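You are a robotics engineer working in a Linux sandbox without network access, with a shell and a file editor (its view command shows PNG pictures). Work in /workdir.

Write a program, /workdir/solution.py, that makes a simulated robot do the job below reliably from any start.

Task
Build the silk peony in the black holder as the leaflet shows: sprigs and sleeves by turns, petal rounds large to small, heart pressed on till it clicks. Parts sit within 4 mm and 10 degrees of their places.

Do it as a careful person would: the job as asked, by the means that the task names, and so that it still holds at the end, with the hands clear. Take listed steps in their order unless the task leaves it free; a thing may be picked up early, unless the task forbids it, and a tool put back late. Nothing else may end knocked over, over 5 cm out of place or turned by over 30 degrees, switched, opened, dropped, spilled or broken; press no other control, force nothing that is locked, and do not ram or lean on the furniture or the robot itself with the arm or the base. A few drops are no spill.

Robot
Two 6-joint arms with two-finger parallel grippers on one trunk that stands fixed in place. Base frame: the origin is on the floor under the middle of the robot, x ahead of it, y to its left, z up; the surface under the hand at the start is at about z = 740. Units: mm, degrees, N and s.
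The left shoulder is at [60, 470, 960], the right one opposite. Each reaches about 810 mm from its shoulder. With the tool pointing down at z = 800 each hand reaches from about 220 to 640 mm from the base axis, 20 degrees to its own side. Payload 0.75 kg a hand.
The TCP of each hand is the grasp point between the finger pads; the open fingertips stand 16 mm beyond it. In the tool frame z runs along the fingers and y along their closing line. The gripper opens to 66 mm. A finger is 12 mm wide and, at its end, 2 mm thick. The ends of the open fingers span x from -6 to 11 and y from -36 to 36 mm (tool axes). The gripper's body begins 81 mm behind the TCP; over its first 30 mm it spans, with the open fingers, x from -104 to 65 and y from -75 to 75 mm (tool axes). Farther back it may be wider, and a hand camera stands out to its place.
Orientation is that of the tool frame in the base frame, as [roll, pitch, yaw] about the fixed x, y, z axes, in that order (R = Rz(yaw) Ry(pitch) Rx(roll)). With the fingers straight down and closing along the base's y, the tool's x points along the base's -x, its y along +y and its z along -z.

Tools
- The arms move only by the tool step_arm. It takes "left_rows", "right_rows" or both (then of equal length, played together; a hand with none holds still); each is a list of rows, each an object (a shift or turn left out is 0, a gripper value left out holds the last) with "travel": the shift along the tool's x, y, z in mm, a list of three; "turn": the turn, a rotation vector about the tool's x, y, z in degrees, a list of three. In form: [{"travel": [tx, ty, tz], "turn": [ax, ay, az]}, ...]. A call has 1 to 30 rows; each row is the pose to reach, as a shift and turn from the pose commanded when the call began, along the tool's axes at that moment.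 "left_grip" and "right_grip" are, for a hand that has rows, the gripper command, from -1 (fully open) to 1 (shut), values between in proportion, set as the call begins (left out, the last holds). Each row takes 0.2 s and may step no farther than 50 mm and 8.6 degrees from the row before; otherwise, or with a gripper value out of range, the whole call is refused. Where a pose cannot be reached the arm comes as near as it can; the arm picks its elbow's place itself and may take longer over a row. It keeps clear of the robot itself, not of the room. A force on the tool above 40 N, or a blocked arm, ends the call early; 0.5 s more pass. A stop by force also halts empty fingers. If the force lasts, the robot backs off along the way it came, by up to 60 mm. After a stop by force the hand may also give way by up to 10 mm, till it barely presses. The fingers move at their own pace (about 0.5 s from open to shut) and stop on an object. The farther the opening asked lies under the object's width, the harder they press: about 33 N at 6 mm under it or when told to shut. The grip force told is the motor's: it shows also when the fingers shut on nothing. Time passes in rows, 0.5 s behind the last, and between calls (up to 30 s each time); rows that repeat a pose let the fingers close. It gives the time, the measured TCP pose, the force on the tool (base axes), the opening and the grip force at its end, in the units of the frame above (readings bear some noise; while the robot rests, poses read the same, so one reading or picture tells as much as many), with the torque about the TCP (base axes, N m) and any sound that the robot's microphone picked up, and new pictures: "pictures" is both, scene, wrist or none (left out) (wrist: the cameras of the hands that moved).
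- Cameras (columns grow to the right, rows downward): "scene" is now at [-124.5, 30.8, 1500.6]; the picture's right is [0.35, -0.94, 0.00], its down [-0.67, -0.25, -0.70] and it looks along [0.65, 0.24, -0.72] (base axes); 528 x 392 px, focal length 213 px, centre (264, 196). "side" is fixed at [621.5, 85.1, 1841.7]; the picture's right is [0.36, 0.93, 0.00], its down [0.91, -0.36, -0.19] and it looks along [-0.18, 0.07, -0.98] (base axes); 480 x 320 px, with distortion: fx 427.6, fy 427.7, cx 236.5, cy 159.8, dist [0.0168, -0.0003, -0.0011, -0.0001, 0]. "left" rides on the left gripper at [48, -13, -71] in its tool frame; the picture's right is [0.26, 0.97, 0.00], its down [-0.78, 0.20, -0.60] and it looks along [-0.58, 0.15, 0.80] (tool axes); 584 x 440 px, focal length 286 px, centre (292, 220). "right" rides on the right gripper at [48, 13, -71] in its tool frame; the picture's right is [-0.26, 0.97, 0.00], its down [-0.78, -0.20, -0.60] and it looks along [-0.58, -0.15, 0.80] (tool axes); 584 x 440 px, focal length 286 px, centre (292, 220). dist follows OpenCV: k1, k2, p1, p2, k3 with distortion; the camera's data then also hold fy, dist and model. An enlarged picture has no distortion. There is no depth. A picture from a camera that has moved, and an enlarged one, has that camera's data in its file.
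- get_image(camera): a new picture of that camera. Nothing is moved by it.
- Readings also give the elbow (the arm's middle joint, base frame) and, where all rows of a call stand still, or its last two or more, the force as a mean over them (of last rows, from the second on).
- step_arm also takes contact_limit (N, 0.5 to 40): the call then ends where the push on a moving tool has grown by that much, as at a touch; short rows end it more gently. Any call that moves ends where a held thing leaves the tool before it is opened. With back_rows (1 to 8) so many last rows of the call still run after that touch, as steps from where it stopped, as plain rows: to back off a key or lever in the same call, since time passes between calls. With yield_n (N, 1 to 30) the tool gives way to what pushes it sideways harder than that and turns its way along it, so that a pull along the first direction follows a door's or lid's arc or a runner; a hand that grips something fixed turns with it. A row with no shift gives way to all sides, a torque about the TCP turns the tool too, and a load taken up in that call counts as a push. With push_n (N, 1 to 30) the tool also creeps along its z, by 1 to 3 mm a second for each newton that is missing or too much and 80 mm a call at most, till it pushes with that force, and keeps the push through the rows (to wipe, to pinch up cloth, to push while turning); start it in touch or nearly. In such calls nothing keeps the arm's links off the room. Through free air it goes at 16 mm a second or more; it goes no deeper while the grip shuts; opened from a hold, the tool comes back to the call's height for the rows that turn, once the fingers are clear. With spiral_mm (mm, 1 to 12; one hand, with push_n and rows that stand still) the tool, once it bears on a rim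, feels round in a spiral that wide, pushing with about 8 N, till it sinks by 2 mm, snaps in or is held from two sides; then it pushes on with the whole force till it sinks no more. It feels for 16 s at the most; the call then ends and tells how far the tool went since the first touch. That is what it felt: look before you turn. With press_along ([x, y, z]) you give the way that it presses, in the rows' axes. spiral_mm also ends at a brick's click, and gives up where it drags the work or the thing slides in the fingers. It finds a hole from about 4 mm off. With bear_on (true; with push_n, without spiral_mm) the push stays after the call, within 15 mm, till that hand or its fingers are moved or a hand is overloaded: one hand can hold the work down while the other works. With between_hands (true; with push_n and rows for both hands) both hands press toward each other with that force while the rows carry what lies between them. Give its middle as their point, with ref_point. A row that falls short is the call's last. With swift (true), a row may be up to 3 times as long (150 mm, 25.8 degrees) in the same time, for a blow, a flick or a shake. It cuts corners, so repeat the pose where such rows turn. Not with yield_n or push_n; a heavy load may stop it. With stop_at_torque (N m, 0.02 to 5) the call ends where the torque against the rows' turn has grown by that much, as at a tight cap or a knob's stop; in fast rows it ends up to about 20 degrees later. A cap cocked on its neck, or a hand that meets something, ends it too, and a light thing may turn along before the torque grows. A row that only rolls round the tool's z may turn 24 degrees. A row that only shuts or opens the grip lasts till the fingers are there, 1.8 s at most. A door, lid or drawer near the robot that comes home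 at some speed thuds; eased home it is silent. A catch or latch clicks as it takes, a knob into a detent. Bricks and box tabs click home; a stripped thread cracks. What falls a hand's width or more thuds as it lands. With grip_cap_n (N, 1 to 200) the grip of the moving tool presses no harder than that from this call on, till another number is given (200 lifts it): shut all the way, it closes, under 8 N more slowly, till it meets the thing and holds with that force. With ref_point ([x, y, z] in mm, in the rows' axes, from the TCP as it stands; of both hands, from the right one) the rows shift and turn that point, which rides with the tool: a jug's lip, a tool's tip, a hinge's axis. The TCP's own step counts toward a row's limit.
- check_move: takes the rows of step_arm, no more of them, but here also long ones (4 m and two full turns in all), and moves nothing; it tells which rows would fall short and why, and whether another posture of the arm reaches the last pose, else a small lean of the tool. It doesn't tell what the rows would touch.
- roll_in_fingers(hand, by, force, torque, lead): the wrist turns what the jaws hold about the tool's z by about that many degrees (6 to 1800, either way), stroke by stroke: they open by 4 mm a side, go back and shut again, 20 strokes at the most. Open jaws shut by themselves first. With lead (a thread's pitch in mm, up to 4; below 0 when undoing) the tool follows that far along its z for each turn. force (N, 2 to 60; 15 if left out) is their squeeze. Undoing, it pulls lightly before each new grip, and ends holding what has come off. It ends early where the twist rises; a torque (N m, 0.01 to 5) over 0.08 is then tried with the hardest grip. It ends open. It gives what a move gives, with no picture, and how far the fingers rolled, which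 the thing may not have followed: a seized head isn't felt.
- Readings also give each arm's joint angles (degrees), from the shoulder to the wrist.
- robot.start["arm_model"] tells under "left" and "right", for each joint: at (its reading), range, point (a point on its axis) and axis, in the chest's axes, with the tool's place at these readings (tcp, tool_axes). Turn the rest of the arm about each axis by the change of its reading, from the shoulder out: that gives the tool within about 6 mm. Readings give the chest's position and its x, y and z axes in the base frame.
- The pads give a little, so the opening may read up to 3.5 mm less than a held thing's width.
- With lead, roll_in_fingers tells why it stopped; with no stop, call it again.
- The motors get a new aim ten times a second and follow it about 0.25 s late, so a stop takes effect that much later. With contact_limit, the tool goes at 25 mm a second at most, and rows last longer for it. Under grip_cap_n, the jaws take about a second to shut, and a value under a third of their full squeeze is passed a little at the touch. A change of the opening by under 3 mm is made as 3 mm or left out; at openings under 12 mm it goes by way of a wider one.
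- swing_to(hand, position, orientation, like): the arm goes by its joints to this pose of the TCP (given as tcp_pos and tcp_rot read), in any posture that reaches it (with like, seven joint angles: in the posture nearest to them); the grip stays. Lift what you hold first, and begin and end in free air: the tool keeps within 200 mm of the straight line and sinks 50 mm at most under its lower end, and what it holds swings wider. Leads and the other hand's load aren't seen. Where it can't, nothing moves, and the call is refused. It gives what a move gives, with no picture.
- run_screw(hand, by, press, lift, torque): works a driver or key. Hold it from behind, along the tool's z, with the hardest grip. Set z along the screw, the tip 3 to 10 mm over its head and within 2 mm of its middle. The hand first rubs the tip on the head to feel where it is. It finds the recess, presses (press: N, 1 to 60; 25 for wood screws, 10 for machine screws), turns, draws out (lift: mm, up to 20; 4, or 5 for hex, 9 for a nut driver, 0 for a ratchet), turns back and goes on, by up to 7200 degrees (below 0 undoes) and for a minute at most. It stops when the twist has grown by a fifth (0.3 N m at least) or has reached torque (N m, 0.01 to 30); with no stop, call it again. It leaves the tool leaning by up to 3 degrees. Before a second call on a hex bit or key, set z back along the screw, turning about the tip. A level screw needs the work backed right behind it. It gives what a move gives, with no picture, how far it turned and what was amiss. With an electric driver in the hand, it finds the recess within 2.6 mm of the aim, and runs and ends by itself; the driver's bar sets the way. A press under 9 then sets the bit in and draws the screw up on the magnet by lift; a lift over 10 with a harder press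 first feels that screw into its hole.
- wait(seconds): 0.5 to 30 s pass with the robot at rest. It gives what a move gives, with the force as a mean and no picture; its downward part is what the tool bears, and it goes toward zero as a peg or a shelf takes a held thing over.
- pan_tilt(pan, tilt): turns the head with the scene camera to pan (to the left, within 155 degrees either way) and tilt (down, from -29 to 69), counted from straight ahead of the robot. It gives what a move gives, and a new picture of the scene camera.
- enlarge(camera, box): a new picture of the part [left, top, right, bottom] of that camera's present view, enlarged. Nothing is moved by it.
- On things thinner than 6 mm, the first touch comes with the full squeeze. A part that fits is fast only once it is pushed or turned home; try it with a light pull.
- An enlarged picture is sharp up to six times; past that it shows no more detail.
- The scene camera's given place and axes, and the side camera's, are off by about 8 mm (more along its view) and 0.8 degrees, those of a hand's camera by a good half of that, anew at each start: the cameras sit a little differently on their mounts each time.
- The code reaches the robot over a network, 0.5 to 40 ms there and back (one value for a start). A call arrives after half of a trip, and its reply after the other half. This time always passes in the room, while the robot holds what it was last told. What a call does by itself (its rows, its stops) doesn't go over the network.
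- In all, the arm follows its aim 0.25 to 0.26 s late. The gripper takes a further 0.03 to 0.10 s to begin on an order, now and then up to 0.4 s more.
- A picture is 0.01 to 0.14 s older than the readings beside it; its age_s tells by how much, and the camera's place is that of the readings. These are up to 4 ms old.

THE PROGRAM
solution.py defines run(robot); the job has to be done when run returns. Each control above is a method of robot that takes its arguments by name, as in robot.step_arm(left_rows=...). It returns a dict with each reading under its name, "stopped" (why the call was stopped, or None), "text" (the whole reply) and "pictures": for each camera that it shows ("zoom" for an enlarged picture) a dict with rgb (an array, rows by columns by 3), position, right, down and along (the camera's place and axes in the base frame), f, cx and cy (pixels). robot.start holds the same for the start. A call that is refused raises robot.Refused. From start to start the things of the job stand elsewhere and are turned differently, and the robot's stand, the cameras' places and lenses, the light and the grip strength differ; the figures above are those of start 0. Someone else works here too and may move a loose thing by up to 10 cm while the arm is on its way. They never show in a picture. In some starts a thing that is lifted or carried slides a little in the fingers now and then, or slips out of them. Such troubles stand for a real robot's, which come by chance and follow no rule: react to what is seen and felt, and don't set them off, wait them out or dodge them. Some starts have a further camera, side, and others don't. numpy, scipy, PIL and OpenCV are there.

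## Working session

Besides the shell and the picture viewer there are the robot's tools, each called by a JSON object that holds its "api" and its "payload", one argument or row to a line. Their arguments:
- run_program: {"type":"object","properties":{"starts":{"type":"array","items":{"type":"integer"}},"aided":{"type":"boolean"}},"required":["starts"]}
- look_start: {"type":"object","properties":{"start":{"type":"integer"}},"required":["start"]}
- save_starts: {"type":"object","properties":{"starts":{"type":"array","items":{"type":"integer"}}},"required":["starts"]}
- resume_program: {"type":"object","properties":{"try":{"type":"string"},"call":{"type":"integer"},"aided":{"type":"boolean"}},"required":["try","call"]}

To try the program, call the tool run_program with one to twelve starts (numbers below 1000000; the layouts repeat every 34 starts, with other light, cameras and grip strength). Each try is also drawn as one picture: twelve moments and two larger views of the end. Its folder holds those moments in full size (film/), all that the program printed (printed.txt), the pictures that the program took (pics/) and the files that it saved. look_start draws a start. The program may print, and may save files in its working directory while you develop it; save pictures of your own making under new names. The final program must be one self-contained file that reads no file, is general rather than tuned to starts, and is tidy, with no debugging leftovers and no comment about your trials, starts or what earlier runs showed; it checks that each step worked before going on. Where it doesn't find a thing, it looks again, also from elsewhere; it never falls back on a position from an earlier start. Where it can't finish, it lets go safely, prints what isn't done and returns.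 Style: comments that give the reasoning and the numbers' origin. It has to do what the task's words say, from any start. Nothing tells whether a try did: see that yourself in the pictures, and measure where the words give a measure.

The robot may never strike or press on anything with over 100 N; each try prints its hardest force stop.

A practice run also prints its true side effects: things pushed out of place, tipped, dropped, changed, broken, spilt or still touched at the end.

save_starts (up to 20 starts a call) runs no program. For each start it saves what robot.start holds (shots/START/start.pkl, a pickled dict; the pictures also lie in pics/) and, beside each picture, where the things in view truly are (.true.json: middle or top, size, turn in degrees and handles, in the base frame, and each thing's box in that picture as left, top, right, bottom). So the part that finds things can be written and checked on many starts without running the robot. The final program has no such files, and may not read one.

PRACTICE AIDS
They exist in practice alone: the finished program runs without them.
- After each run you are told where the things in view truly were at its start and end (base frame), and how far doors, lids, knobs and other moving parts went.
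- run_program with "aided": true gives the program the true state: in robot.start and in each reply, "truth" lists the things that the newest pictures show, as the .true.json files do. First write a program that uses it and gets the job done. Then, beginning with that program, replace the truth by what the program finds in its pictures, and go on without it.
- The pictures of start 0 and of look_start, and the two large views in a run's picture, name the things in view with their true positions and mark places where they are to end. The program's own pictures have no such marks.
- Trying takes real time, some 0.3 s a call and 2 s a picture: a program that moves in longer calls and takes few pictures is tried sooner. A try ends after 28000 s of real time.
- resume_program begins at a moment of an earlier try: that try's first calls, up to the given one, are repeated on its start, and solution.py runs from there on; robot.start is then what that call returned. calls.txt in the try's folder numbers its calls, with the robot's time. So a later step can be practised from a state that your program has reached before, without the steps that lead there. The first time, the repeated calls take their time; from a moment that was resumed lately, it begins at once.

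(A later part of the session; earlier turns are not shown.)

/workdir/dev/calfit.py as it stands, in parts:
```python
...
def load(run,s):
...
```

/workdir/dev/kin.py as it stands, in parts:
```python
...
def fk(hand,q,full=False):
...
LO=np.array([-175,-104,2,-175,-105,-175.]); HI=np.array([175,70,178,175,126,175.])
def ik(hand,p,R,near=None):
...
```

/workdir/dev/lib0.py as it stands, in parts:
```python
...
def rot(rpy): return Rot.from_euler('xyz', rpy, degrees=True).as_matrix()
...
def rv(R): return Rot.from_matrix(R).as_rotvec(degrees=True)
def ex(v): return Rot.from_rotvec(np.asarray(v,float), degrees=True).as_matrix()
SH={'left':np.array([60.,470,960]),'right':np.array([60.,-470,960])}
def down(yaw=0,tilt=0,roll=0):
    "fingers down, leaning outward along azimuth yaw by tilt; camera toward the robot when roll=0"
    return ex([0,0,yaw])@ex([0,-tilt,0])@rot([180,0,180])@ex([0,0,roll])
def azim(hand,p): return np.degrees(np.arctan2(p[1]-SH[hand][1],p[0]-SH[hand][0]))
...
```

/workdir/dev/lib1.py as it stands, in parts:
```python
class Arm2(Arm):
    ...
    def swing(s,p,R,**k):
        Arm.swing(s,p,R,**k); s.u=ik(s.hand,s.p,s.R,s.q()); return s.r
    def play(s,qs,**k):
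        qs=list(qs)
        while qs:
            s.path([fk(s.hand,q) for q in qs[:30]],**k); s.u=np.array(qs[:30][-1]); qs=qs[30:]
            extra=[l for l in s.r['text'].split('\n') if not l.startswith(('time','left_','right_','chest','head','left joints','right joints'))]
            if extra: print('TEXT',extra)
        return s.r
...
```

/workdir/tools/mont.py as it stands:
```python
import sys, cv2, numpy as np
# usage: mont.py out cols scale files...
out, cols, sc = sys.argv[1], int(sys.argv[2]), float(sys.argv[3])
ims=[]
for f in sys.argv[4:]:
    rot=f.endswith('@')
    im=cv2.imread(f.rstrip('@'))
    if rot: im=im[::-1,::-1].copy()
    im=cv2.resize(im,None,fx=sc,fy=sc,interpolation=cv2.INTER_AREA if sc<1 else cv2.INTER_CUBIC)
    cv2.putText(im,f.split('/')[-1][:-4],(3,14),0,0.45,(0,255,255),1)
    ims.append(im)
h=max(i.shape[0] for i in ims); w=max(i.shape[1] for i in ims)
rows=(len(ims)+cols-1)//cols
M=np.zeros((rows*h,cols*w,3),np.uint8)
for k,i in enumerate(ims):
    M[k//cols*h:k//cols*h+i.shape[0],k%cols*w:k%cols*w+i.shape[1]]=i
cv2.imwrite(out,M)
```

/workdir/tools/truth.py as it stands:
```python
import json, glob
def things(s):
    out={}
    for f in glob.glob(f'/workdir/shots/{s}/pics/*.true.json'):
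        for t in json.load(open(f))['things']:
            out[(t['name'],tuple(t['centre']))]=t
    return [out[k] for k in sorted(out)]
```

{"api": "run_program", "payload": {
  "starts": [0]
}}

```text
start 0: the program ran to its end; ended at 28 s after 30 calls; force stops 0; side effects: none; picture: runs/009_start0/film.png
truly, at the start (base frame, mm): stem holder middle [482.0, 182.0, 760.0], turned -54.0 degrees; flower stem middle [295.0, 288.0, 757.0], turned -175.0 degrees; leaf sprig middle [379.0, -153.0, 746.0], turned -90.0 degrees; stem sleeve middle [358.0, 137.0, 751.0], turned -123.0 degrees; leaf sprig middle [462.0, -119.0, 746.0], turned 79.0 degrees; stem sleeve middle [288.0, -22.0, 759.0], turned 35.0 degrees; leaf sprig middle [588.0, -137.0, 746.0], turned -90.0 degrees; stem sleeve middle [303.0, -277.0, 751.0], turned 98.0 degrees; calyx middle [399.0, -27.0, 746.0], turned -97.0 degrees; petal round middle [682.0, 514.0, 747.0], turned -161.0 degrees; petal round middle [407.0, 345.0, 751.0], turned -70.0 degrees; petal round middle [369.0, 507.0, 754.0], turned 34.0 degrees; petal round middle [569.0, 335.0, 754.0], turned -9.0 degrees; petal round middle [563.0, 24.0, 753.0], turned 1.0 degrees; petal round middle [378.0, 41.0, 752.0], turned -158.0 degrees; petal round middle [595.0, 139.0, 750.0], turned 92.0 degrees
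truly, at the end (base frame, mm): stem holder middle [482.0, 182.0, 760.0], turned -54.0 degrees; flower stem middle [295.0, 288.0, 757.0], turned -175.0 degrees; leaf sprig middle [379.0, -153.0, 746.0], turned -90.0 degrees; stem sleeve middle [358.0, 137.0, 751.0], turned -123.0 degrees; leaf sprig middle [462.0, -119.0, 746.0], turned 79.0 degrees; stem sleeve middle [288.0, -22.0, 759.0], turned 35.0 degrees; leaf sprig middle [588.0, -137.0, 746.0], turned -90.0 degrees; stem sleeve middle [303.0, -277.0, 751.0], turned 98.0 degrees; calyx middle [399.0, -27.0, 746.0], turned -97.0 degrees; petal round middle [682.0, 514.0, 747.0], turned -161.0 degrees; petal round middle [407.0, 345.0, 751.0], turned -70.0 degrees; petal round middle [369.0, 507.0, 754.0], turned 34.0 degrees; petal round middle [569.0, 335.0, 754.0], turned -9.0 degrees; petal round middle [563.0, 24.0, 753.0], turned 1.0 degrees; petal round middle [378.0, 41.0, 752.0], turned -158.0 degrees; petal round middle [595.0, 139.0, 750.0], turned 92.0 degrees
-1 66.0 0.2
-0.5 50.0 0.0
0 33.0 0.2
0.4 20.0 0.1
0.6 13.0 0.1
1 0.0 25.8
 t 18.3 cmd [ 350.  -75. 1000.] err [ 0.4 -0.6 -1.3] rot [-0.36  0.18 -0.08] q [ 53.    0.9 117.9  12.7   6.9 -13.8] F [3. 0. 6.] w 66.0
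 t 22.7 cmd [ 350.  -75. 1000.] err [-0.2 -0.9 -2.8] rot [-0.56  0.25 -0.06] q [ 53.1   0.9 118.1  12.3   6.8 -13.4] F [ 1.1 -0.6  3.5] w 66.0
 t 28.2 cmd [ 350.  -75. 1000.] err [-0.9 -1.2 -4.4] rot [-0.64  0.31 -0.06] q [ 53.1   1.  118.2  12.3   6.7 -13.4] F [ 1.4 -2.1  2.4] w 66.0
```

```bash
cd /workdir/runs/009_start0/pics; Z=($(ls *zoom.png)); W=($(ls *_right.png)); python3 ../../../tools/mont.py /workdir/view/a.png 3 1 ${Z[0]}@ ${Z[4]}@ ${Z[5]}@ ${W[1]}@ ${W[3]}@ ${W[5]}@ ${Z[6]}@ ${Z[7]}@ ${Z[8]}@
```

```text
(no output)
```

View /workdir/view/a.png

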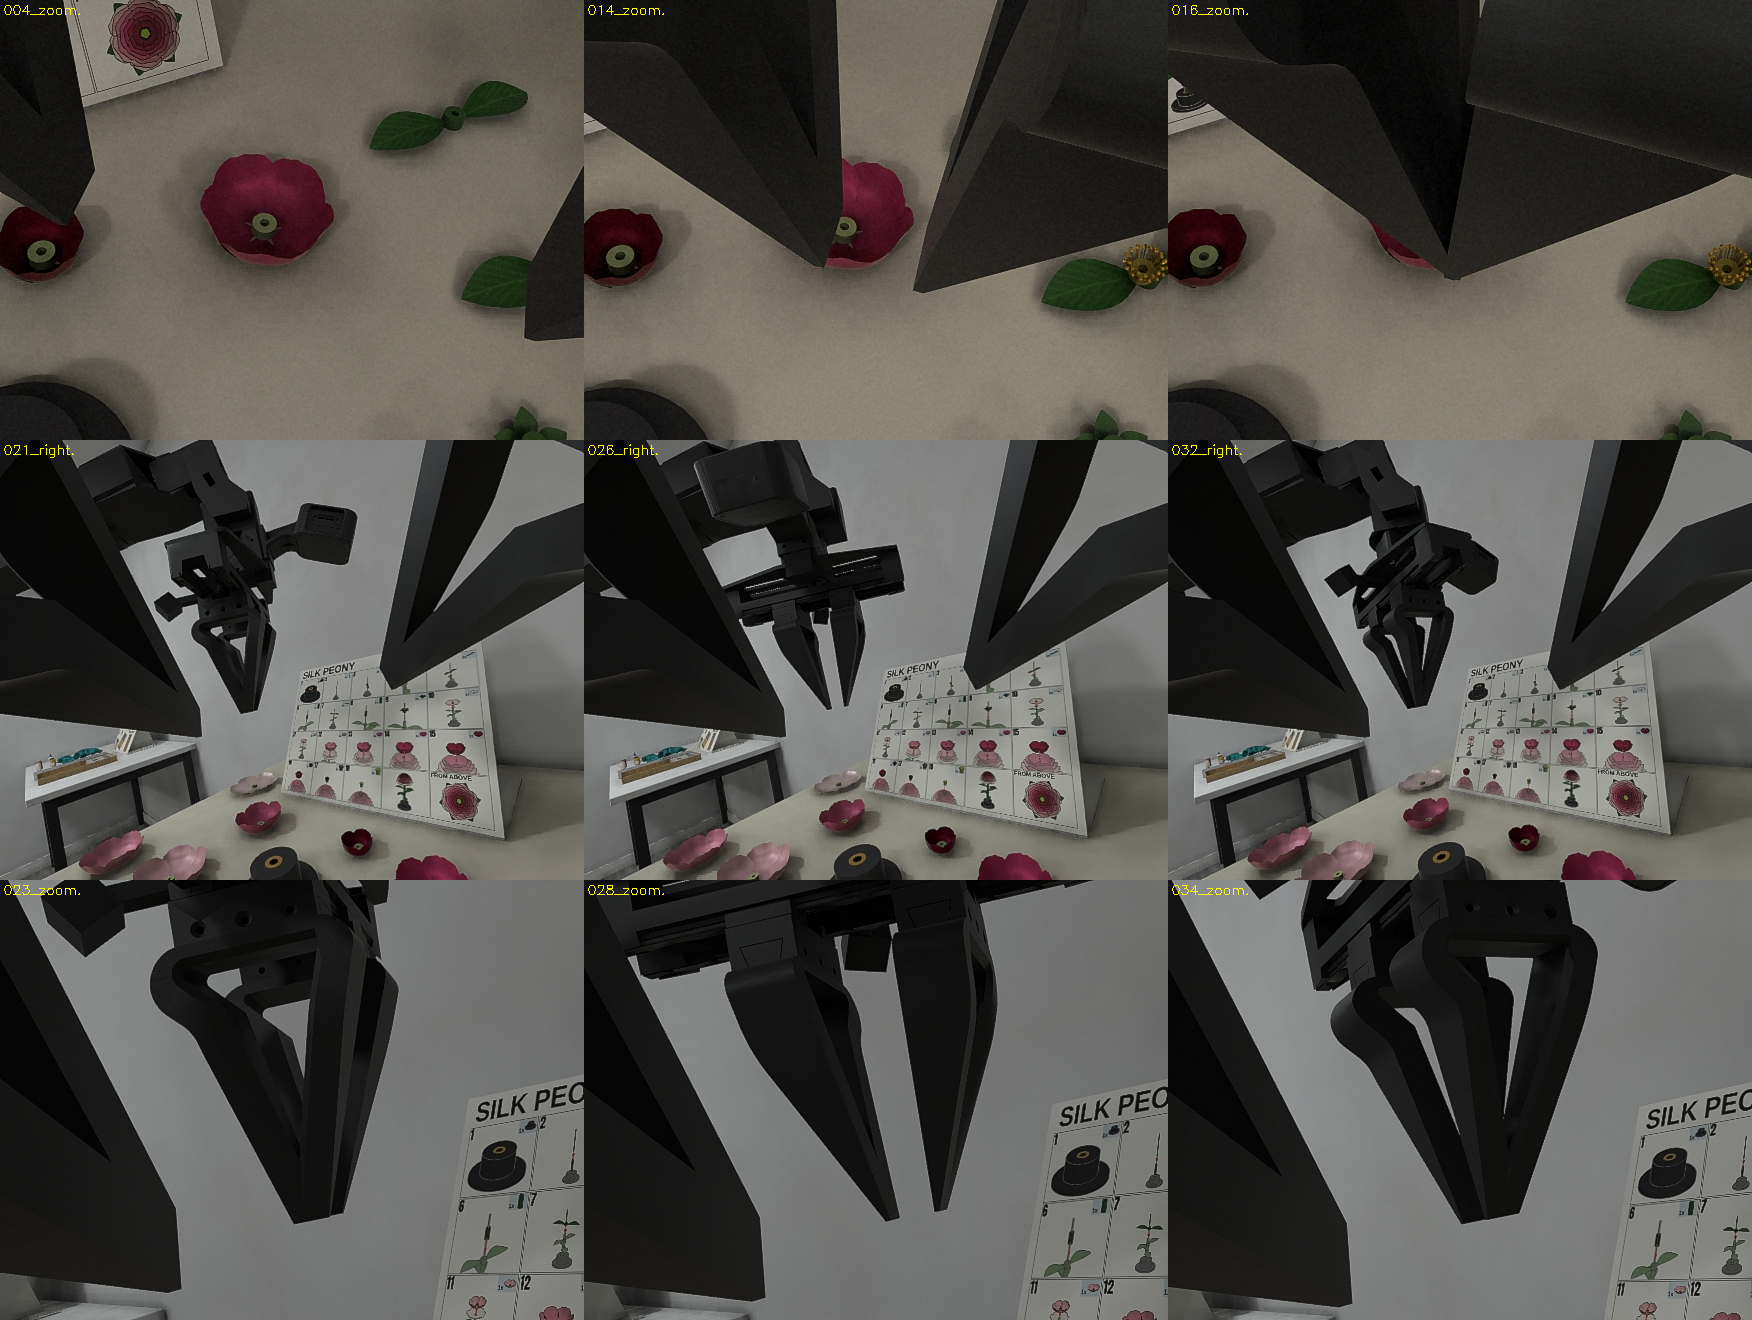

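```bash
cd /workdir; python3 - <<'E'
exec(open('dev/lib0.py').read()); exec(open('dev/kin.py').read())
from scipy.optimize import least_squares
for s in (0,1):
  log=pickle.load(open(f'runs/008_start{s}/cal.pkl','rb'))
  for hand in SH:
    L=[(u,r) for h,u,r in log if h==hand]
    M=[];
    for u,r in L:
        c=r['pictures'][hand]; Rc=np.array([c['right'],c['down'],c['along']]).T; R=rot(r[hand+'_tcp_rot']); p=np.array(r[hand+'_tcp_pos'])
        M.append(np.r_[R.T@(c['position']-p),rv(R.T@Rc)])
    M=np.array(M); print(hand,M.mean(0),M.std(0))
    m=M.mean(0)
    D=[];Q=[];U=[];Fs=[]
    for u,r in L:
        c=r['pictures'][hand]; Rc=np.array([c['right'],c['down'],c['along']]).T
        R=Rc@ex(m[3:]).T; R=Rot.from_matrix(R).as_matrix(); p=np.array(r[hand+'_tcp_pos'])
        q0=np.array(r[hand+'_joint angles'])[[0,1,3,4,5,6]]
        q=ik(hand,p,R,q0); Q.append(q); U.append(u)
        pf,Rf=fk(hand,q0)
        D.append(np.r_[q-q0,R.T@(pf-p),np.array(r['chest position'])-[0,0,960]])
        p_,R_,ax,pt=fk(hand,q,True)
        Fs.append([ax[j]@(np.cross(p_-pt[j],r[hand+'_wrist_force'])/1000+r[hand+'_ft_torque']) for j in range(6)])
    D=np.array(D);Q=np.array(Q);U=np.array(U);Fs=np.array(Fs); print(' ',D.mean(0),'\n ',D.std(0))
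    for j in range(6):
        st=np.linspace(.05,.2,3000); a=np.abs(np.exp(2j*np.pi*Q[:,j][None]/st[:,None]).mean(1)); 
        sg=np.sign(np.diff(U[:,j])); e=(Q-U)[1:,j]
        A=np.c_[np.ones(len(e)),Fs[1:,j]]; co=np.linalg.lstsq(A,e,rcond=None)[0]
        print('  j',j,'quant %.4f %.2f'%(st[a.argmax()],a.max()),'up %.2f+-%.2f dn %.2f+-%.2f'%(e[sg>0].mean(),e[sg>0].std(),e[sg<0].mean(),e[sg<0].std()),'tau up %.2f dn %.2f'%(Fs[1:,j][sg>0].mean(),Fs[1:,j][sg<0].mean()),'e~tau',co,'%.2f'%(e-A@co).std())
E
```

```text
left [ 47.54 -13.26 -70.66 -31.06 -24.02  72.34] [0.37 0.26 0.2  0.04 0.07 0.04]
  [-0.01 -0.11  0.09  0.02 -0.02  0.03 -0.28 -0.06  0.27  0.    0.    0.  ] 
  [0.03 0.07 0.11 0.05 0.09 0.05 0.3  0.28 0.19 0.   0.   0.  ]
  j 0 quant 0.1314 0.45 up -0.10+-0.10 dn 0.14+-0.10 tau up -0.22 dn 0.21 e~tau [0.03 0.3 ] 0.13
  j 1 quant 0.0807 0.41 up 0.24+-0.20 dn 1.63+-0.31 tau up 1.14 dn 0.21 e~tau [ 1.24 -0.43] 0.66
  j 2 quant 0.1221 0.43 up -0.04+-0.14 dn 0.74+-0.24 tau up -3.13 dn 3.33 e~tau [0.34 0.11] 0.23
  j 3 quant 0.0808 0.39 up -0.12+-0.10 dn 0.11+-0.18 tau up 0.04 dn 0.03 e~tau [ 0.01 -0.21] 0.19
  j 4 quant 0.1714 0.44 up -0.21+-0.23 dn 0.23+-0.15 tau up 1.39 dn -1.20 e~tau [-0.01 -0.05] 0.27
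  j 5 quant 0.1066 0.45 up -0.15+-0.21 dn 0.23+-0.21 tau up -0.01 dn 0.01 e~tau [0.06 0.86] 0.28
right [ 48.29  13.26 -71.17 -25.59 -33.26 100.75] [0.35 0.19 0.15 0.07 0.06 0.04]
  [ 0.01 -0.1   0.08 -0.    0.03  0.03 -0.19 -0.05  0.51  0.    0.    0.  ] 
  [0.04 0.04 0.05 0.11 0.07 0.09 0.28 0.32 0.27 0.   0.   0.  ]
  j 0 quant 0.0642 0.45 up -0.14+-0.07 dn 0.10+-0.08 tau up -0.26 dn 0.11 e~tau [0.   0.21] 0.12
  j 1 quant 0.0717 0.43 up 0.26+-0.13 dn 2.14+-0.29 tau up 1.54 dn 0.35 e~tau [ 1.63 -0.48] 0.81
  j 2 quant 0.1196 0.44 up -0.11+-0.11 dn 0.94+-0.22 tau up -3.28 dn 4.53 e~tau [0.34 0.13] 0.20
  j 3 quant 0.0575 0.49 up -0.12+-0.14 dn 0.14+-0.33 tau up -0.04 dn -0.05 e~tau [ 0.   -0.29] 0.28
  j 4 quant 0.0516 0.51 up -0.19+-0.22 dn 0.23+-0.20 tau up 2.69 dn -1.16 e~tau [ 0.07 -0.06] 0.25
  j 5 quant 0.1603 0.48 up -0.26+-0.36 dn 0.19+-0.25 tau up -0.00 dn 0.01 e~tau [-0.06  0.31] 0.38
left [ 48.28 -12.17 -70.72 -31.08 -24.06  72.42] [0.3  0.21 0.16 0.05 0.05 0.04]
  [-0.01 -0.12  0.11  0.01 -0.02  0.04 -0.41 -0.1   0.31 -0.2   0.   -0.2 ] 
  [0.04 0.05 0.05 0.04 0.07 0.05 0.22 0.3  0.32 0.   0.   0.  ]
  j 0 quant 0.0698 0.46 up -0.13+-0.22 dn 0.29+-0.24 tau up -0.25 dn 0.17 e~tau [0.11 0.4 ] 0.29
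  j 1 quant 0.1543 0.41 up 0.19+-0.36 dn 1.81+-0.34 tau up 0.83 dn 0.40 e~tau [ 1.18 -0.26] 0.86
  j 2 quant 0.1479 0.46 up -0.05+-0.31 dn 0.67+-0.51 tau up -2.96 dn 3.04 e~tau [0.3  0.12] 0.43
  j 3 quant 0.0763 0.43 up -0.08+-0.14 dn 0.14+-0.14 tau up -0.02 dn -0.00 e~tau [0.03 0.1 ] 0.18
  j 4 quant 0.1105 0.50 up -0.08+-0.33 dn 0.03+-0.35 tau up 1.31 dn -1.24 e~tau [-0.03 -0.01] 0.34
  j 5 quant 0.1224 0.50 up -0.15+-0.27 dn 0.27+-0.27 tau up -0.01 dn -0.01 e~tau [0.09 1.04] 0.35
right [ 47.98  12.25 -70.99 -25.57 -33.35 100.81] [0.28 0.15 0.16 0.05 0.06 0.03]
  [ 0.01 -0.12  0.1  -0.01  0.01  0.05 -0.24 -0.04  0.54 -0.2   0.   -0.2 ] 
  [0.04 0.05 0.08 0.08 0.08 0.09 0.33 0.29 0.23 0.   0.   0.  ]
  j 0 quant 0.1039 0.41 up -0.18+-0.15 dn 0.12+-0.13 tau up -0.17 dn 0.22 e~tau [-0.03  0.25] 0.19
  j 1 quant 0.1068 0.57 up 0.21+-0.16 dn 2.22+-0.35 tau up 0.66 dn 0.73 e~tau [1.16 0.04] 1.04
  j 2 quant 0.1317 0.50 up 0.15+-0.34 dn 0.82+-0.39 tau up -3.09 dn 3.21 e~tau [0.48 0.09] 0.39
  j 3 quant 0.1026 0.45 up -0.13+-0.23 dn 0.22+-0.36 tau up 0.00 dn 0.03 e~tau [ 0.06 -0.39] 0.35
  j 4 quant 0.1785 0.45 up -0.16+-0.26 dn 0.12+-0.32 tau up 1.92 dn -1.27 e~tau [ 0.   -0.05] 0.30
  j 5 quant 0.1131 0.45 up -0.27+-0.42 dn 0.10+-0.31 tau up -0.01 dn 0.01 e~tau [-0.1   0.16] 0.42
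```

```bash
cd /workdir; cat > dev/calfit2.py <<'E'
exec(open('/workdir/dev/calfit.py').read().split("if __name__")[0])
for s in (0,1):
    log,LM,obs=load('008',s)
    for hand in ('left',):
      O=[o for o in obs if log[o[0]][0]==hand]
      I=sorted({o[0] for o in O})
      def campose(r):
          c=r['pictures'][hand]; return c['position'],Rot.from_matrix(np.array([c['right'],c['down'],c['along']]).T).as_matrix()
      M=np.array([np.r_[rot(r[hand+'_tcp_rot']).T@(campose(r)[0]-r[hand+'_tcp_pos']),rv(rot(r[hand+'_tcp_rot']).T@campose(r)[1])] for h,u,r in log if h==hand])
      if s==0: print(np.c_[M[:14]-M.mean(0),np.array([u for h,u,r in log[:14]])])
      m=M.mean(0); tc=m[:3]; Rc=ex(m[3:])
      for src in ('tcp','cam'):
        if src=='tcp': rd={i:(np.array(log[i][2][hand+'_tcp_pos']),rot(log[i][2][hand+'_tcp_rot'])) for i in I}
        else: rd={i:(campose(log[i][2])[0]-campose(log[i][2])[1]@Rc.T@tc,campose(log[i][2])[1]@Rc.T) for i in I}
        Q={i:ik(hand,*rd[i],log[i][1]) for i in I}
        def res(x,mode):
            dq,dt,dr,k,bl,base,dl=x[:6],x[6:9],x[9:12],x[12:18],x[18:24],x[24:30],x[30:].reshape(-1,3)
            cams={}
            for i in I:
                q=Q[i]+dq+k*Q[i]/100*('s' in mode)
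                p,R=fk(hand,q)
                if 'B' in mode: p=SH[hand]+ex(base[3:])@(p-SH[hand])+base[:3]; R=ex(base[3:])@R
                cams[i]=(p+R@(tc+dt),R@ex(dr)@Rc)
            out=[]
            for i,k_,h in O:
                d=cams[i][1].T@(LM[k_]+dl[k_]-cams[i][0]); out.append(285.9*d[:2]/d[2]+[292,220]-h)
            return np.r_[np.ravel(out),x[:30]*.02,dl.ravel()*.5]
        for mode in ('B','Bs'):
            f=least_squares(res,np.zeros(30+LM.size),args=(mode,),loss='soft_l1',f_scale=.5); x=f.x
            e=np.linalg.norm(f.fun[:2*len(O)].reshape(-1,2),axis=1)
            print(f'{src}  {mode:4s} med {np.median(e):.2f} p90 {np.percentile(e,90):.2f} dq',x[:6],'dt',x[6:9],'dr',x[9:12],'k',x[12:18],x[24:30])
E
python3 dev/calfit2.py
```

```text
[[  0.63  -0.38   0.01  -0.01   0.16   0.    26.45  -5.13 114.37  -5.38  65.64  56.11]
 [  0.28  -0.15   0.21   0.06   0.01  -0.02  51.58 -16.34 136.22 -16.49  45.47  50.59]
 [ -0.29  -0.13  -0.04  -0.    -0.02  -0.04  39.42  -3.09 111.77  -0.03  70.13   6.29]
 [  0.91  -0.02  -0.01  -0.03   0.14   0.06  21.15  22.74  79.37  -1.01  72.91  80.21]
 [  0.24  -0.24   0.22  -0.     0.03  -0.02  13.83  21.57  95.77  -0.83  59.23   6.8 ]
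 [  0.02   0.47   0.1   -0.02  -0.11   0.    38.12  20.46  86.06   3.64  63.39 -15.62]
 [  0.3   -0.19   0.03   0.01   0.08   0.05  50.99  -5.27 121.03  -0.44  51.08  56.9 ]
 [  0.55  -0.3   -0.18   0.04   0.01   0.02  35.61  15.26 110.49  -2.29  51.4   38.31]
 [ -0.32  -0.01   0.21   0.02   0.02  -0.07  12.66 -24.25 139.41   5.22  55.14 -24.78]
 [  0.32  -0.45   0.11  -0.01   0.07   0.    35.57   3.06 120.45  -5.13  47.26  32.44]
 [ -0.32   0.24   0.18  -0.    -0.07   0.02  48.39 -11.78 117.43   0.97  67.19  -9.02]
 [  0.09  -0.19   0.24   0.05   0.06  -0.04  43.16   5.69 103.92  -9.22  61.71  50.18]
 [ -0.04   0.64   0.05  -0.07  -0.11   0.02  11.79  -8.38 130.05   0.85  55.66 -62.96]
 [  0.08  -0.04   0.13   0.06  -0.01  -0.    25.92   4.62  99.41  -1.13  69.06  11.15]]
tcp  B    med 0.18 p90 0.38 dq [-0.62 -0.7  -0.23  3.99  0.21 -1.7 ] dt [ 0.74  2.21 -3.88] dr [-0.11 -0.6  -0.32] k [ 0. -0.  0. -0. -0. -0.] [-0.4   3.09 -0.75 -0.22  0.76  0.64]
tcp  Bs   med 0.19 p90 0.40 dq [-0.63 -0.73 -0.03  4.    0.16 -1.7 ] dt [ 0.81  2.2  -4.  ] dr [-0.11 -0.63 -0.3 ] k [ 0.08 -0.   -0.07 -0.08  0.03  0.  ] [ 0.15  2.92 -1.16 -0.26  0.7   0.64]
cam  B    med 0.16 p90 0.31 dq [-0.63 -0.36 -0.28  3.97  0.16 -1.38] dt [ 0.08  1.68 -3.42] dr [-0.02 -0.54 -0.03] k [ 0. -0.  0.  0.  0.  0.] [-1.03  4.49 -0.68 -0.32  0.44  0.62]
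cam  Bs   med 0.15 p90 0.30 dq [-0.62 -0.37 -0.38  3.96  0.23 -1.37] dt [-0.03  1.71 -3.21] dr [-0.02 -0.53 -0.04] k [-0.07  0.02  0.03 -0.11 -0.05 -0.05] [-1.38  4.53 -0.52 -0.29  0.47  0.61]
tcp  B    med 0.24 p90 0.46 dq [ 0.45 -0.37 -0.46 -2.79  2.4  -1.85] dt [-2.01  1.36  9.  ] dr [0.23 0.43 1.14] k [ 0. -0.  0.  0. -0. -0.] [ 5.69 -2.58 -2.29  0.09  0.47 -0.44]
tcp  Bs   med 0.23 p90 0.43 dq [ 0.41 -0.36 -0.62 -2.77  2.   -1.86] dt [-1.84  1.31  8.01] dr [0.22 0.4  1.14] k [0.08 0.17 0.24 0.36 0.4  0.02] [ 5.4  -2.65 -2.28  0.13  0.46 -0.43]
cam  B    med 0.21 p90 0.45 dq [ 0.42 -0.41 -0.44 -2.79  2.38 -2.02] dt [-1.63  1.64  9.2 ] dr [0.31 0.36 0.97] k [ 0. -0.  0.  0.  0. -0.] [ 5.19 -3.6  -2.6   0.23  0.38 -0.43]
cam  Bs   med 0.20 p90 0.39 dq [ 0.4  -0.38 -1.1  -2.76  1.96 -2.03] dt [-1.44  1.6   8.09] dr [0.29 0.35 0.99] k [-0.01  0.3   0.51  0.28  0.52 -0.02] [ 3.96 -3.4  -1.85  0.36  0.5  -0.4 ]
```

```bash
cd /workdir; python3 - <<'E'
exec(open('dev/lib0.py').read()); exec(open('dev/kin.py').read())
def lever(hand,q):
    p,R,ax,pt=fk(hand,q,True); el,wr=pt[2],pt[3]
    ms=[((SH[hand]+el)/2,.8,1),((el+wr)/2,.8,2),(wr+R[:,2]*90,.9,5)]
    return np.array([sum(m*9.81e-3*np.cross(c-pt[j],[0,0,-1])@ax[j] for c,m,l in ms if l>=j) for j in range(6)])
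for s in (0,1):
  log=pickle.load(open(f'runs/008_start{s}/cal.pkl','rb'))
  for hand in SH:
    L=[(u,r) for h,u,r in log if h==hand]
    U=np.array([u for u,r in L]); Q=np.array([ik(hand,np.array(r[hand+'_tcp_pos']),rot(r[hand+'_tcp_rot']),u) for u,r in L])
    G=np.array([lever(hand,q) for q in Q])
    if s==0 and hand=='left': print((Q-U)[:,[0,3,5]].T)
    for j in (1,2,4):
        d=np.diff(U[:,j]); e=(Q-U)[1:,j]; g=G[1:,j]; o=[]
        for m in (d>3,d<-3):
            A=np.c_[np.ones(m.sum()),g[m]]; co=np.linalg.lstsq(A,e[m],rcond=None)[0]; o.append((co,round((e[m]-A@co).std(),2)))
        print(s,hand,j,g.min().round(1),g.max().round(1),o)
E
```

```text
[[-0.2  -0.24  0.11 -0.03  0.25 -0.06 -0.18  0.02  0.25 -0.3  -0.12  0.31  0.16 -0.08 -0.02  0.11 -0.07  0.21 -0.06  0.09 -0.11  0.21  0.11 -0.1   0.01  0.1  -0.04  0.2   0.4  -0.06  0.13  0.1
   0.2   0.18 -0.    0.09]
 [ 0.19  0.52 -0.15  0.18 -0.15 -0.29  0.25  0.2  -0.2   0.27 -0.23 -0.08 -0.28  0.   -0.06 -0.09  0.27 -0.06 -0.03  0.07 -0.04 -0.08 -0.08 -0.28 -0.14 -0.07 -0.07 -0.25  0.02 -0.02  0.05 -0.03
  -0.16 -0.03 -0.12 -0.06]
 [-0.51 -0.07 -0.1  -0.33  0.67  0.46 -0.11  0.1   0.56 -0.72  0.23 -0.16  0.4  -0.07  0.02  0.32 -0.26 -0.13  0.37 -0.22 -0.04 -0.2   0.35  0.29  0.14  0.09 -0.05  0.28  0.56  0.03  0.11  0.1
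   0.33  0.21 -0.07  0.16]]
0 left 1 2.3 9.0 [(array([-0.43,  0.09]), np.float64(0.11)), (array([0.58, 0.25]), np.float64(0.11))]
0 left 2 3.0 3.8 [(array([ 0.86, -0.27]), np.float64(0.12)), (array([ 0.87, -0.03]), np.float64(0.17))]
0 left 4 -0.1 0.3 [(array([-0.26,  0.55]), np.float64(0.17)), (array([0.22, 0.18]), np.float64(0.12))]
0 right 1 3.5 9.5 [(array([-0.24,  0.06]), np.float64(0.12)), (array([0.81, 0.21]), np.float64(0.08))]
0 right 2 3.2 3.9 [(array([-0.69,  0.18]), np.float64(0.13)), (array([ 3.36, -0.63]), np.float64(0.25))]
0 right 4 -0.1 0.4 [(array([-0.33,  1.04]), np.float64(0.21)), (array([0.08, 0.47]), np.float64(0.18))]
1 left 1 2.3 9.0 [(array([-0.52,  0.1 ]), np.float64(0.35)), (array([1.07, 0.17]), np.float64(0.25))]
1 left 2 3.0 3.8 [(array([ 1.78, -0.55]), np.float64(0.3)), (array([ 2.75, -0.58]), np.float64(0.54))]
1 left 4 -0.1 0.3 [(array([-0.11,  1.22]), np.float64(0.35)), (array([0.03, 0.43]), np.float64(0.35))]
1 right 1 3.5 9.5 [(array([-0.42,  0.08]), np.float64(0.15)), (array([0.85, 0.22]), np.float64(0.23))]
1 right 2 3.2 3.9 [(array([-1.53,  0.5 ]), np.float64(0.35)), (array([ 2.93, -0.57]), np.float64(0.35))]
1 right 4 -0.1 0.4 [(array([-0.21,  0.84]), np.float64(0.21)), (array([-0.21,  1.16]), np.float64(0.31))]
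```

```bash
cd /workdir; cat > dev/lib2.py <<'E'
def gravity(hand,q):
    p,R,ax,pt=fk(hand,q,True); el,wr=pt[2],pt[3]
    ms=[((SH[hand]+el)/2,.8,1),((el+wr)/2,.8,2),(wr+R[:,2]*90,.9,5)]
    return np.array([sum(m*9.81e-3*(ax[j][1]*(c-pt[j])[0]-ax[j][0]*(c-pt[j])[1]) for c,m,l in ms if l>=j) for j in range(6)])
def lag(hand,q,way):
    g=gravity(hand,q)
    mid=np.array([0,.17+.15*g[1],.36,.6*g[3],.6*g[4],0]); half=np.array([.13,.57+.068*abs(g[1]),.43,.12,.22,.22])
    return mid-way*half
LOG=[]
def log(*a): 
    LOG.append(' '.join(str(x) for x in a)); open('log.txt','a').write(LOG[-1]+'\n')
class Arm3(Arm2):
    def __init__(s,robot,hand,cal=None):
        Arm2.__init__(s,robot,hand); s.way=np.zeros(6); s.off=np.zeros(6); s.extra=np.zeros((2,6)); s.cal=np.zeros(18) if cal is None else np.array(cal)
    def qm(s):
        q0=s.q(); p=np.array(s.r[s.hand+'_tcp_pos']); pf,Rf,ax,pt=fk(s.hand,q0,True)
        J=np.radians(np.cross(ax,pf-pt)).T; Jr=ax.T
        e=np.r_[(p-pf)/.05,rv(rot(s.r[s.hand+'_tcp_rot'])@Rf.T)/.03,np.zeros(6)]
        return q0+np.linalg.lstsq(np.r_[J/.05,Jr/.03,np.eye(6)/.08],e,rcond=None)[0]
    def true(s,q=None):
        q=s.qm() if q is None else q
        p,R=fk(s.hand,q+s.cal[:6]); B=ex(s.cal[9:12])
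        return SH[s.hand]+B@(p-SH[s.hand])+s.cal[6:9],B@R
    def solve(s,p,R):
        B=ex(s.cal[9:12]); q=ik(s.hand,B.T@(np.asarray(p,float)-s.cal[6:9]-SH[s.hand])+SH[s.hand],B.T@R,s.u)
        if q is None: return None
        q=q-s.cal[:6]
        return q if (q>LO+1).all() and (q<HI-1).all() and q[2]>15 else None
    def follow(s,qs,hold=1,learn=True,**k):
        q0=s.qm(); prev=q0; us=[]; way=s.way.copy(); u=s.u.copy(); run=np.zeros(6)
        for i,q in enumerate(qs):
            d=q-prev; mv=np.abs(d)>.02
            nw=np.where(mv,np.sign(d),way); run=np.where(nw==way,run+np.abs(d),np.abs(d)); turned=(nw!=way).any(); way=nw
            ex_=np.where(way>0,s.extra[0],s.extra[1])
            if i==0 and turned: us.append(np.where(mv,q0-lag(s.hand,q0,way)-s.off-ex_,u))
            u=np.where(mv,q-lag(s.hand,q,way)-s.off-ex_,u); us.append(u); prev=np.where(mv,q,prev)
        s.play(us+[u]*hold,**k); s.way=way
        q=s.qm()
        if learn:
            e=q-s.u-lag(s.hand,q,way)-s.off-np.where(way>0,s.extra[0],s.extra[1])
            far=run>3
            s.off+=np.where(far,e,0)
            near=(run>0)&~far
            s.extra[0]+=np.where(near&(way>0),e,0)*.7; s.extra[1]+=np.where(near&(way<0),e,0)*.7
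        return s.r
    def to(s,p,R=None,step=25,**k):
        p0,R0=s.true(); R=R0 if R is None else R; p=np.asarray(p,float)
        w=rv(R0.T@R); n=int(max(1,np.ceil(np.linalg.norm(p-p0)/step),np.ceil(np.linalg.norm(w)/6)))
        qs=[s.solve(p0+(p-p0)*i/n,R0@ex(w*i/n)) for i in range(1,n+1)]
        assert all(q is not None for q in qs),(p,R)
        return s.follow(qs,**k)
    def toj(s,p,R,**k):
        q=s.solve(p,R); assert q is not None,(p,R); q0=s.qm()
        P=[fk(s.hand,q0+(q-q0)*t) for t in np.linspace(0,1,11)]
        n=int(max(1,np.ceil(10*max(max(np.linalg.norm(a[0]-b[0])/30,np.linalg.norm(rv(a[1].T@b[1]))/6) for a,b in zip(P,P[1:])))))
        return s.follow([q0+(q-q0)*i/n for i in range(1,n+1)],**k)
E
cat > dev/e5.py <<'E'
def run(robot):
    L=Arm3(robot,'left'); Rr=Arm3(robot,'right')
    Rr.swing([330,-450,1050],down())
    p=np.array([500,130,1010.]); R=down(azim('left',p),25)
    L.swing(p+[-30,30,30],R)
    rng=np.random.default_rng(0)
    def rep(tag,p):
        pt,Rt=L.true(); log(tag,pt-p,rv(Rt@R.T),'way',L.way.astype(int),'off',L.off,'ex',L.extra[0],L.extra[1])
    for k in range(8):
        t=p+rng.normal(size=3)*([15,15,15] if k<4 else [2,2,2])
        for it in range(4):
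            L.to(t,R); rep(f'{k} it{it}',t)
    for k in range(3):
        t=p+rng.normal(size=3)*10
        L.to(t+[0,0,20],R)
        for z in (15,10,6,3,0,-3,-6,-10):
            L.to(t+[0,0,z],R,step=3); rep(f'desc {z}',t+[0,0,z])
    L.r=robot.wait(seconds=3); rep('wait',t+[0,0,z])
E
cat dev/lib0.py dev/kin.py dev/lib1.py dev/lib2.py dev/e5.py > solution.py
```

```text
(no output)
```

{"api": "run_program", "payload": {
  "starts": [1]
}}

```text
start 1: the program ran to its end; ended at 77 s after 62 calls; force stops 0; side effects: none; picture: runs/010_start1/film.png
truly, at the start (base frame, mm): stem holder middle [510.0, 136.0, 760.0], turned -111.0 degrees; flower stem middle [344.0, 223.0, 757.0], turned 177.0 degrees; leaf sprig middle [451.0, -192.0, 746.0], turned -89.0 degrees; stem sleeve middle [413.0, 84.0, 751.0], turned -35.0 degrees; leaf sprig middle [516.0, -160.0, 746.0], turned 98.0 degrees; stem sleeve middle [451.0, -75.0, 751.0], turned 2.0 degrees; leaf sprig middle [621.0, -186.0, 746.0], turned -88.0 degrees; stem sleeve middle [395.0, -293.0, 751.0], turned -55.0 degrees; calyx middle [470.0, -295.0, 746.0], turned -174.0 degrees; petal round middle [704.0, 463.0, 747.0], turned -134.0 degrees; petal round middle [473.0, 309.0, 751.0], turned -87.0 degrees; petal round middle [516.0, 472.0, 754.0], turned -66.0 degrees; petal round middle [614.0, 268.0, 754.0], turned -10.0 degrees; petal round middle [641.0, -38.0, 753.0], turned 52.0 degrees; petal round middle [445.0, 6.0, 752.0], turned -20.0 degrees; petal round middle [527.0, 14.0, 750.0], turned 42.0 degrees
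truly, at the end (base frame, mm): stem holder middle [510.0, 136.0, 760.0], turned -111.0 degrees; flower stem middle [344.0, 223.0, 757.0], turned 177.0 degrees; leaf sprig middle [451.0, -192.0, 746.0], turned -89.0 degrees; stem sleeve middle [413.0, 84.0, 751.0], turned -35.0 degrees; leaf sprig middle [516.0, -160.0, 746.0], turned 98.0 degrees; stem sleeve middle [451.0, -75.0, 751.0], turned 2.0 degrees; leaf sprig middle [621.0, -186.0, 746.0], turned -88.0 degrees; stem sleeve middle [395.0, -293.0, 751.0], turned -55.0 degrees; calyx middle [470.0, -295.0, 746.0], turned -174.0 degrees; petal round middle [704.0, 463.0, 747.0], turned -134.0 degrees; petal round middle [473.0, 309.0, 751.0], turned -87.0 degrees; petal round middle [516.0, 472.0, 754.0], turned -66.0 degrees; petal round middle [614.0, 268.0, 754.0], turned -10.0 degrees; petal round middle [641.0, -38.0, 753.0], turned 52.0 degrees; petal round middle [445.0, 6.0, 752.0], turned -20.0 degrees; petal round middle [527.0, 14.0, 750.0], turned 42.0 degrees
```

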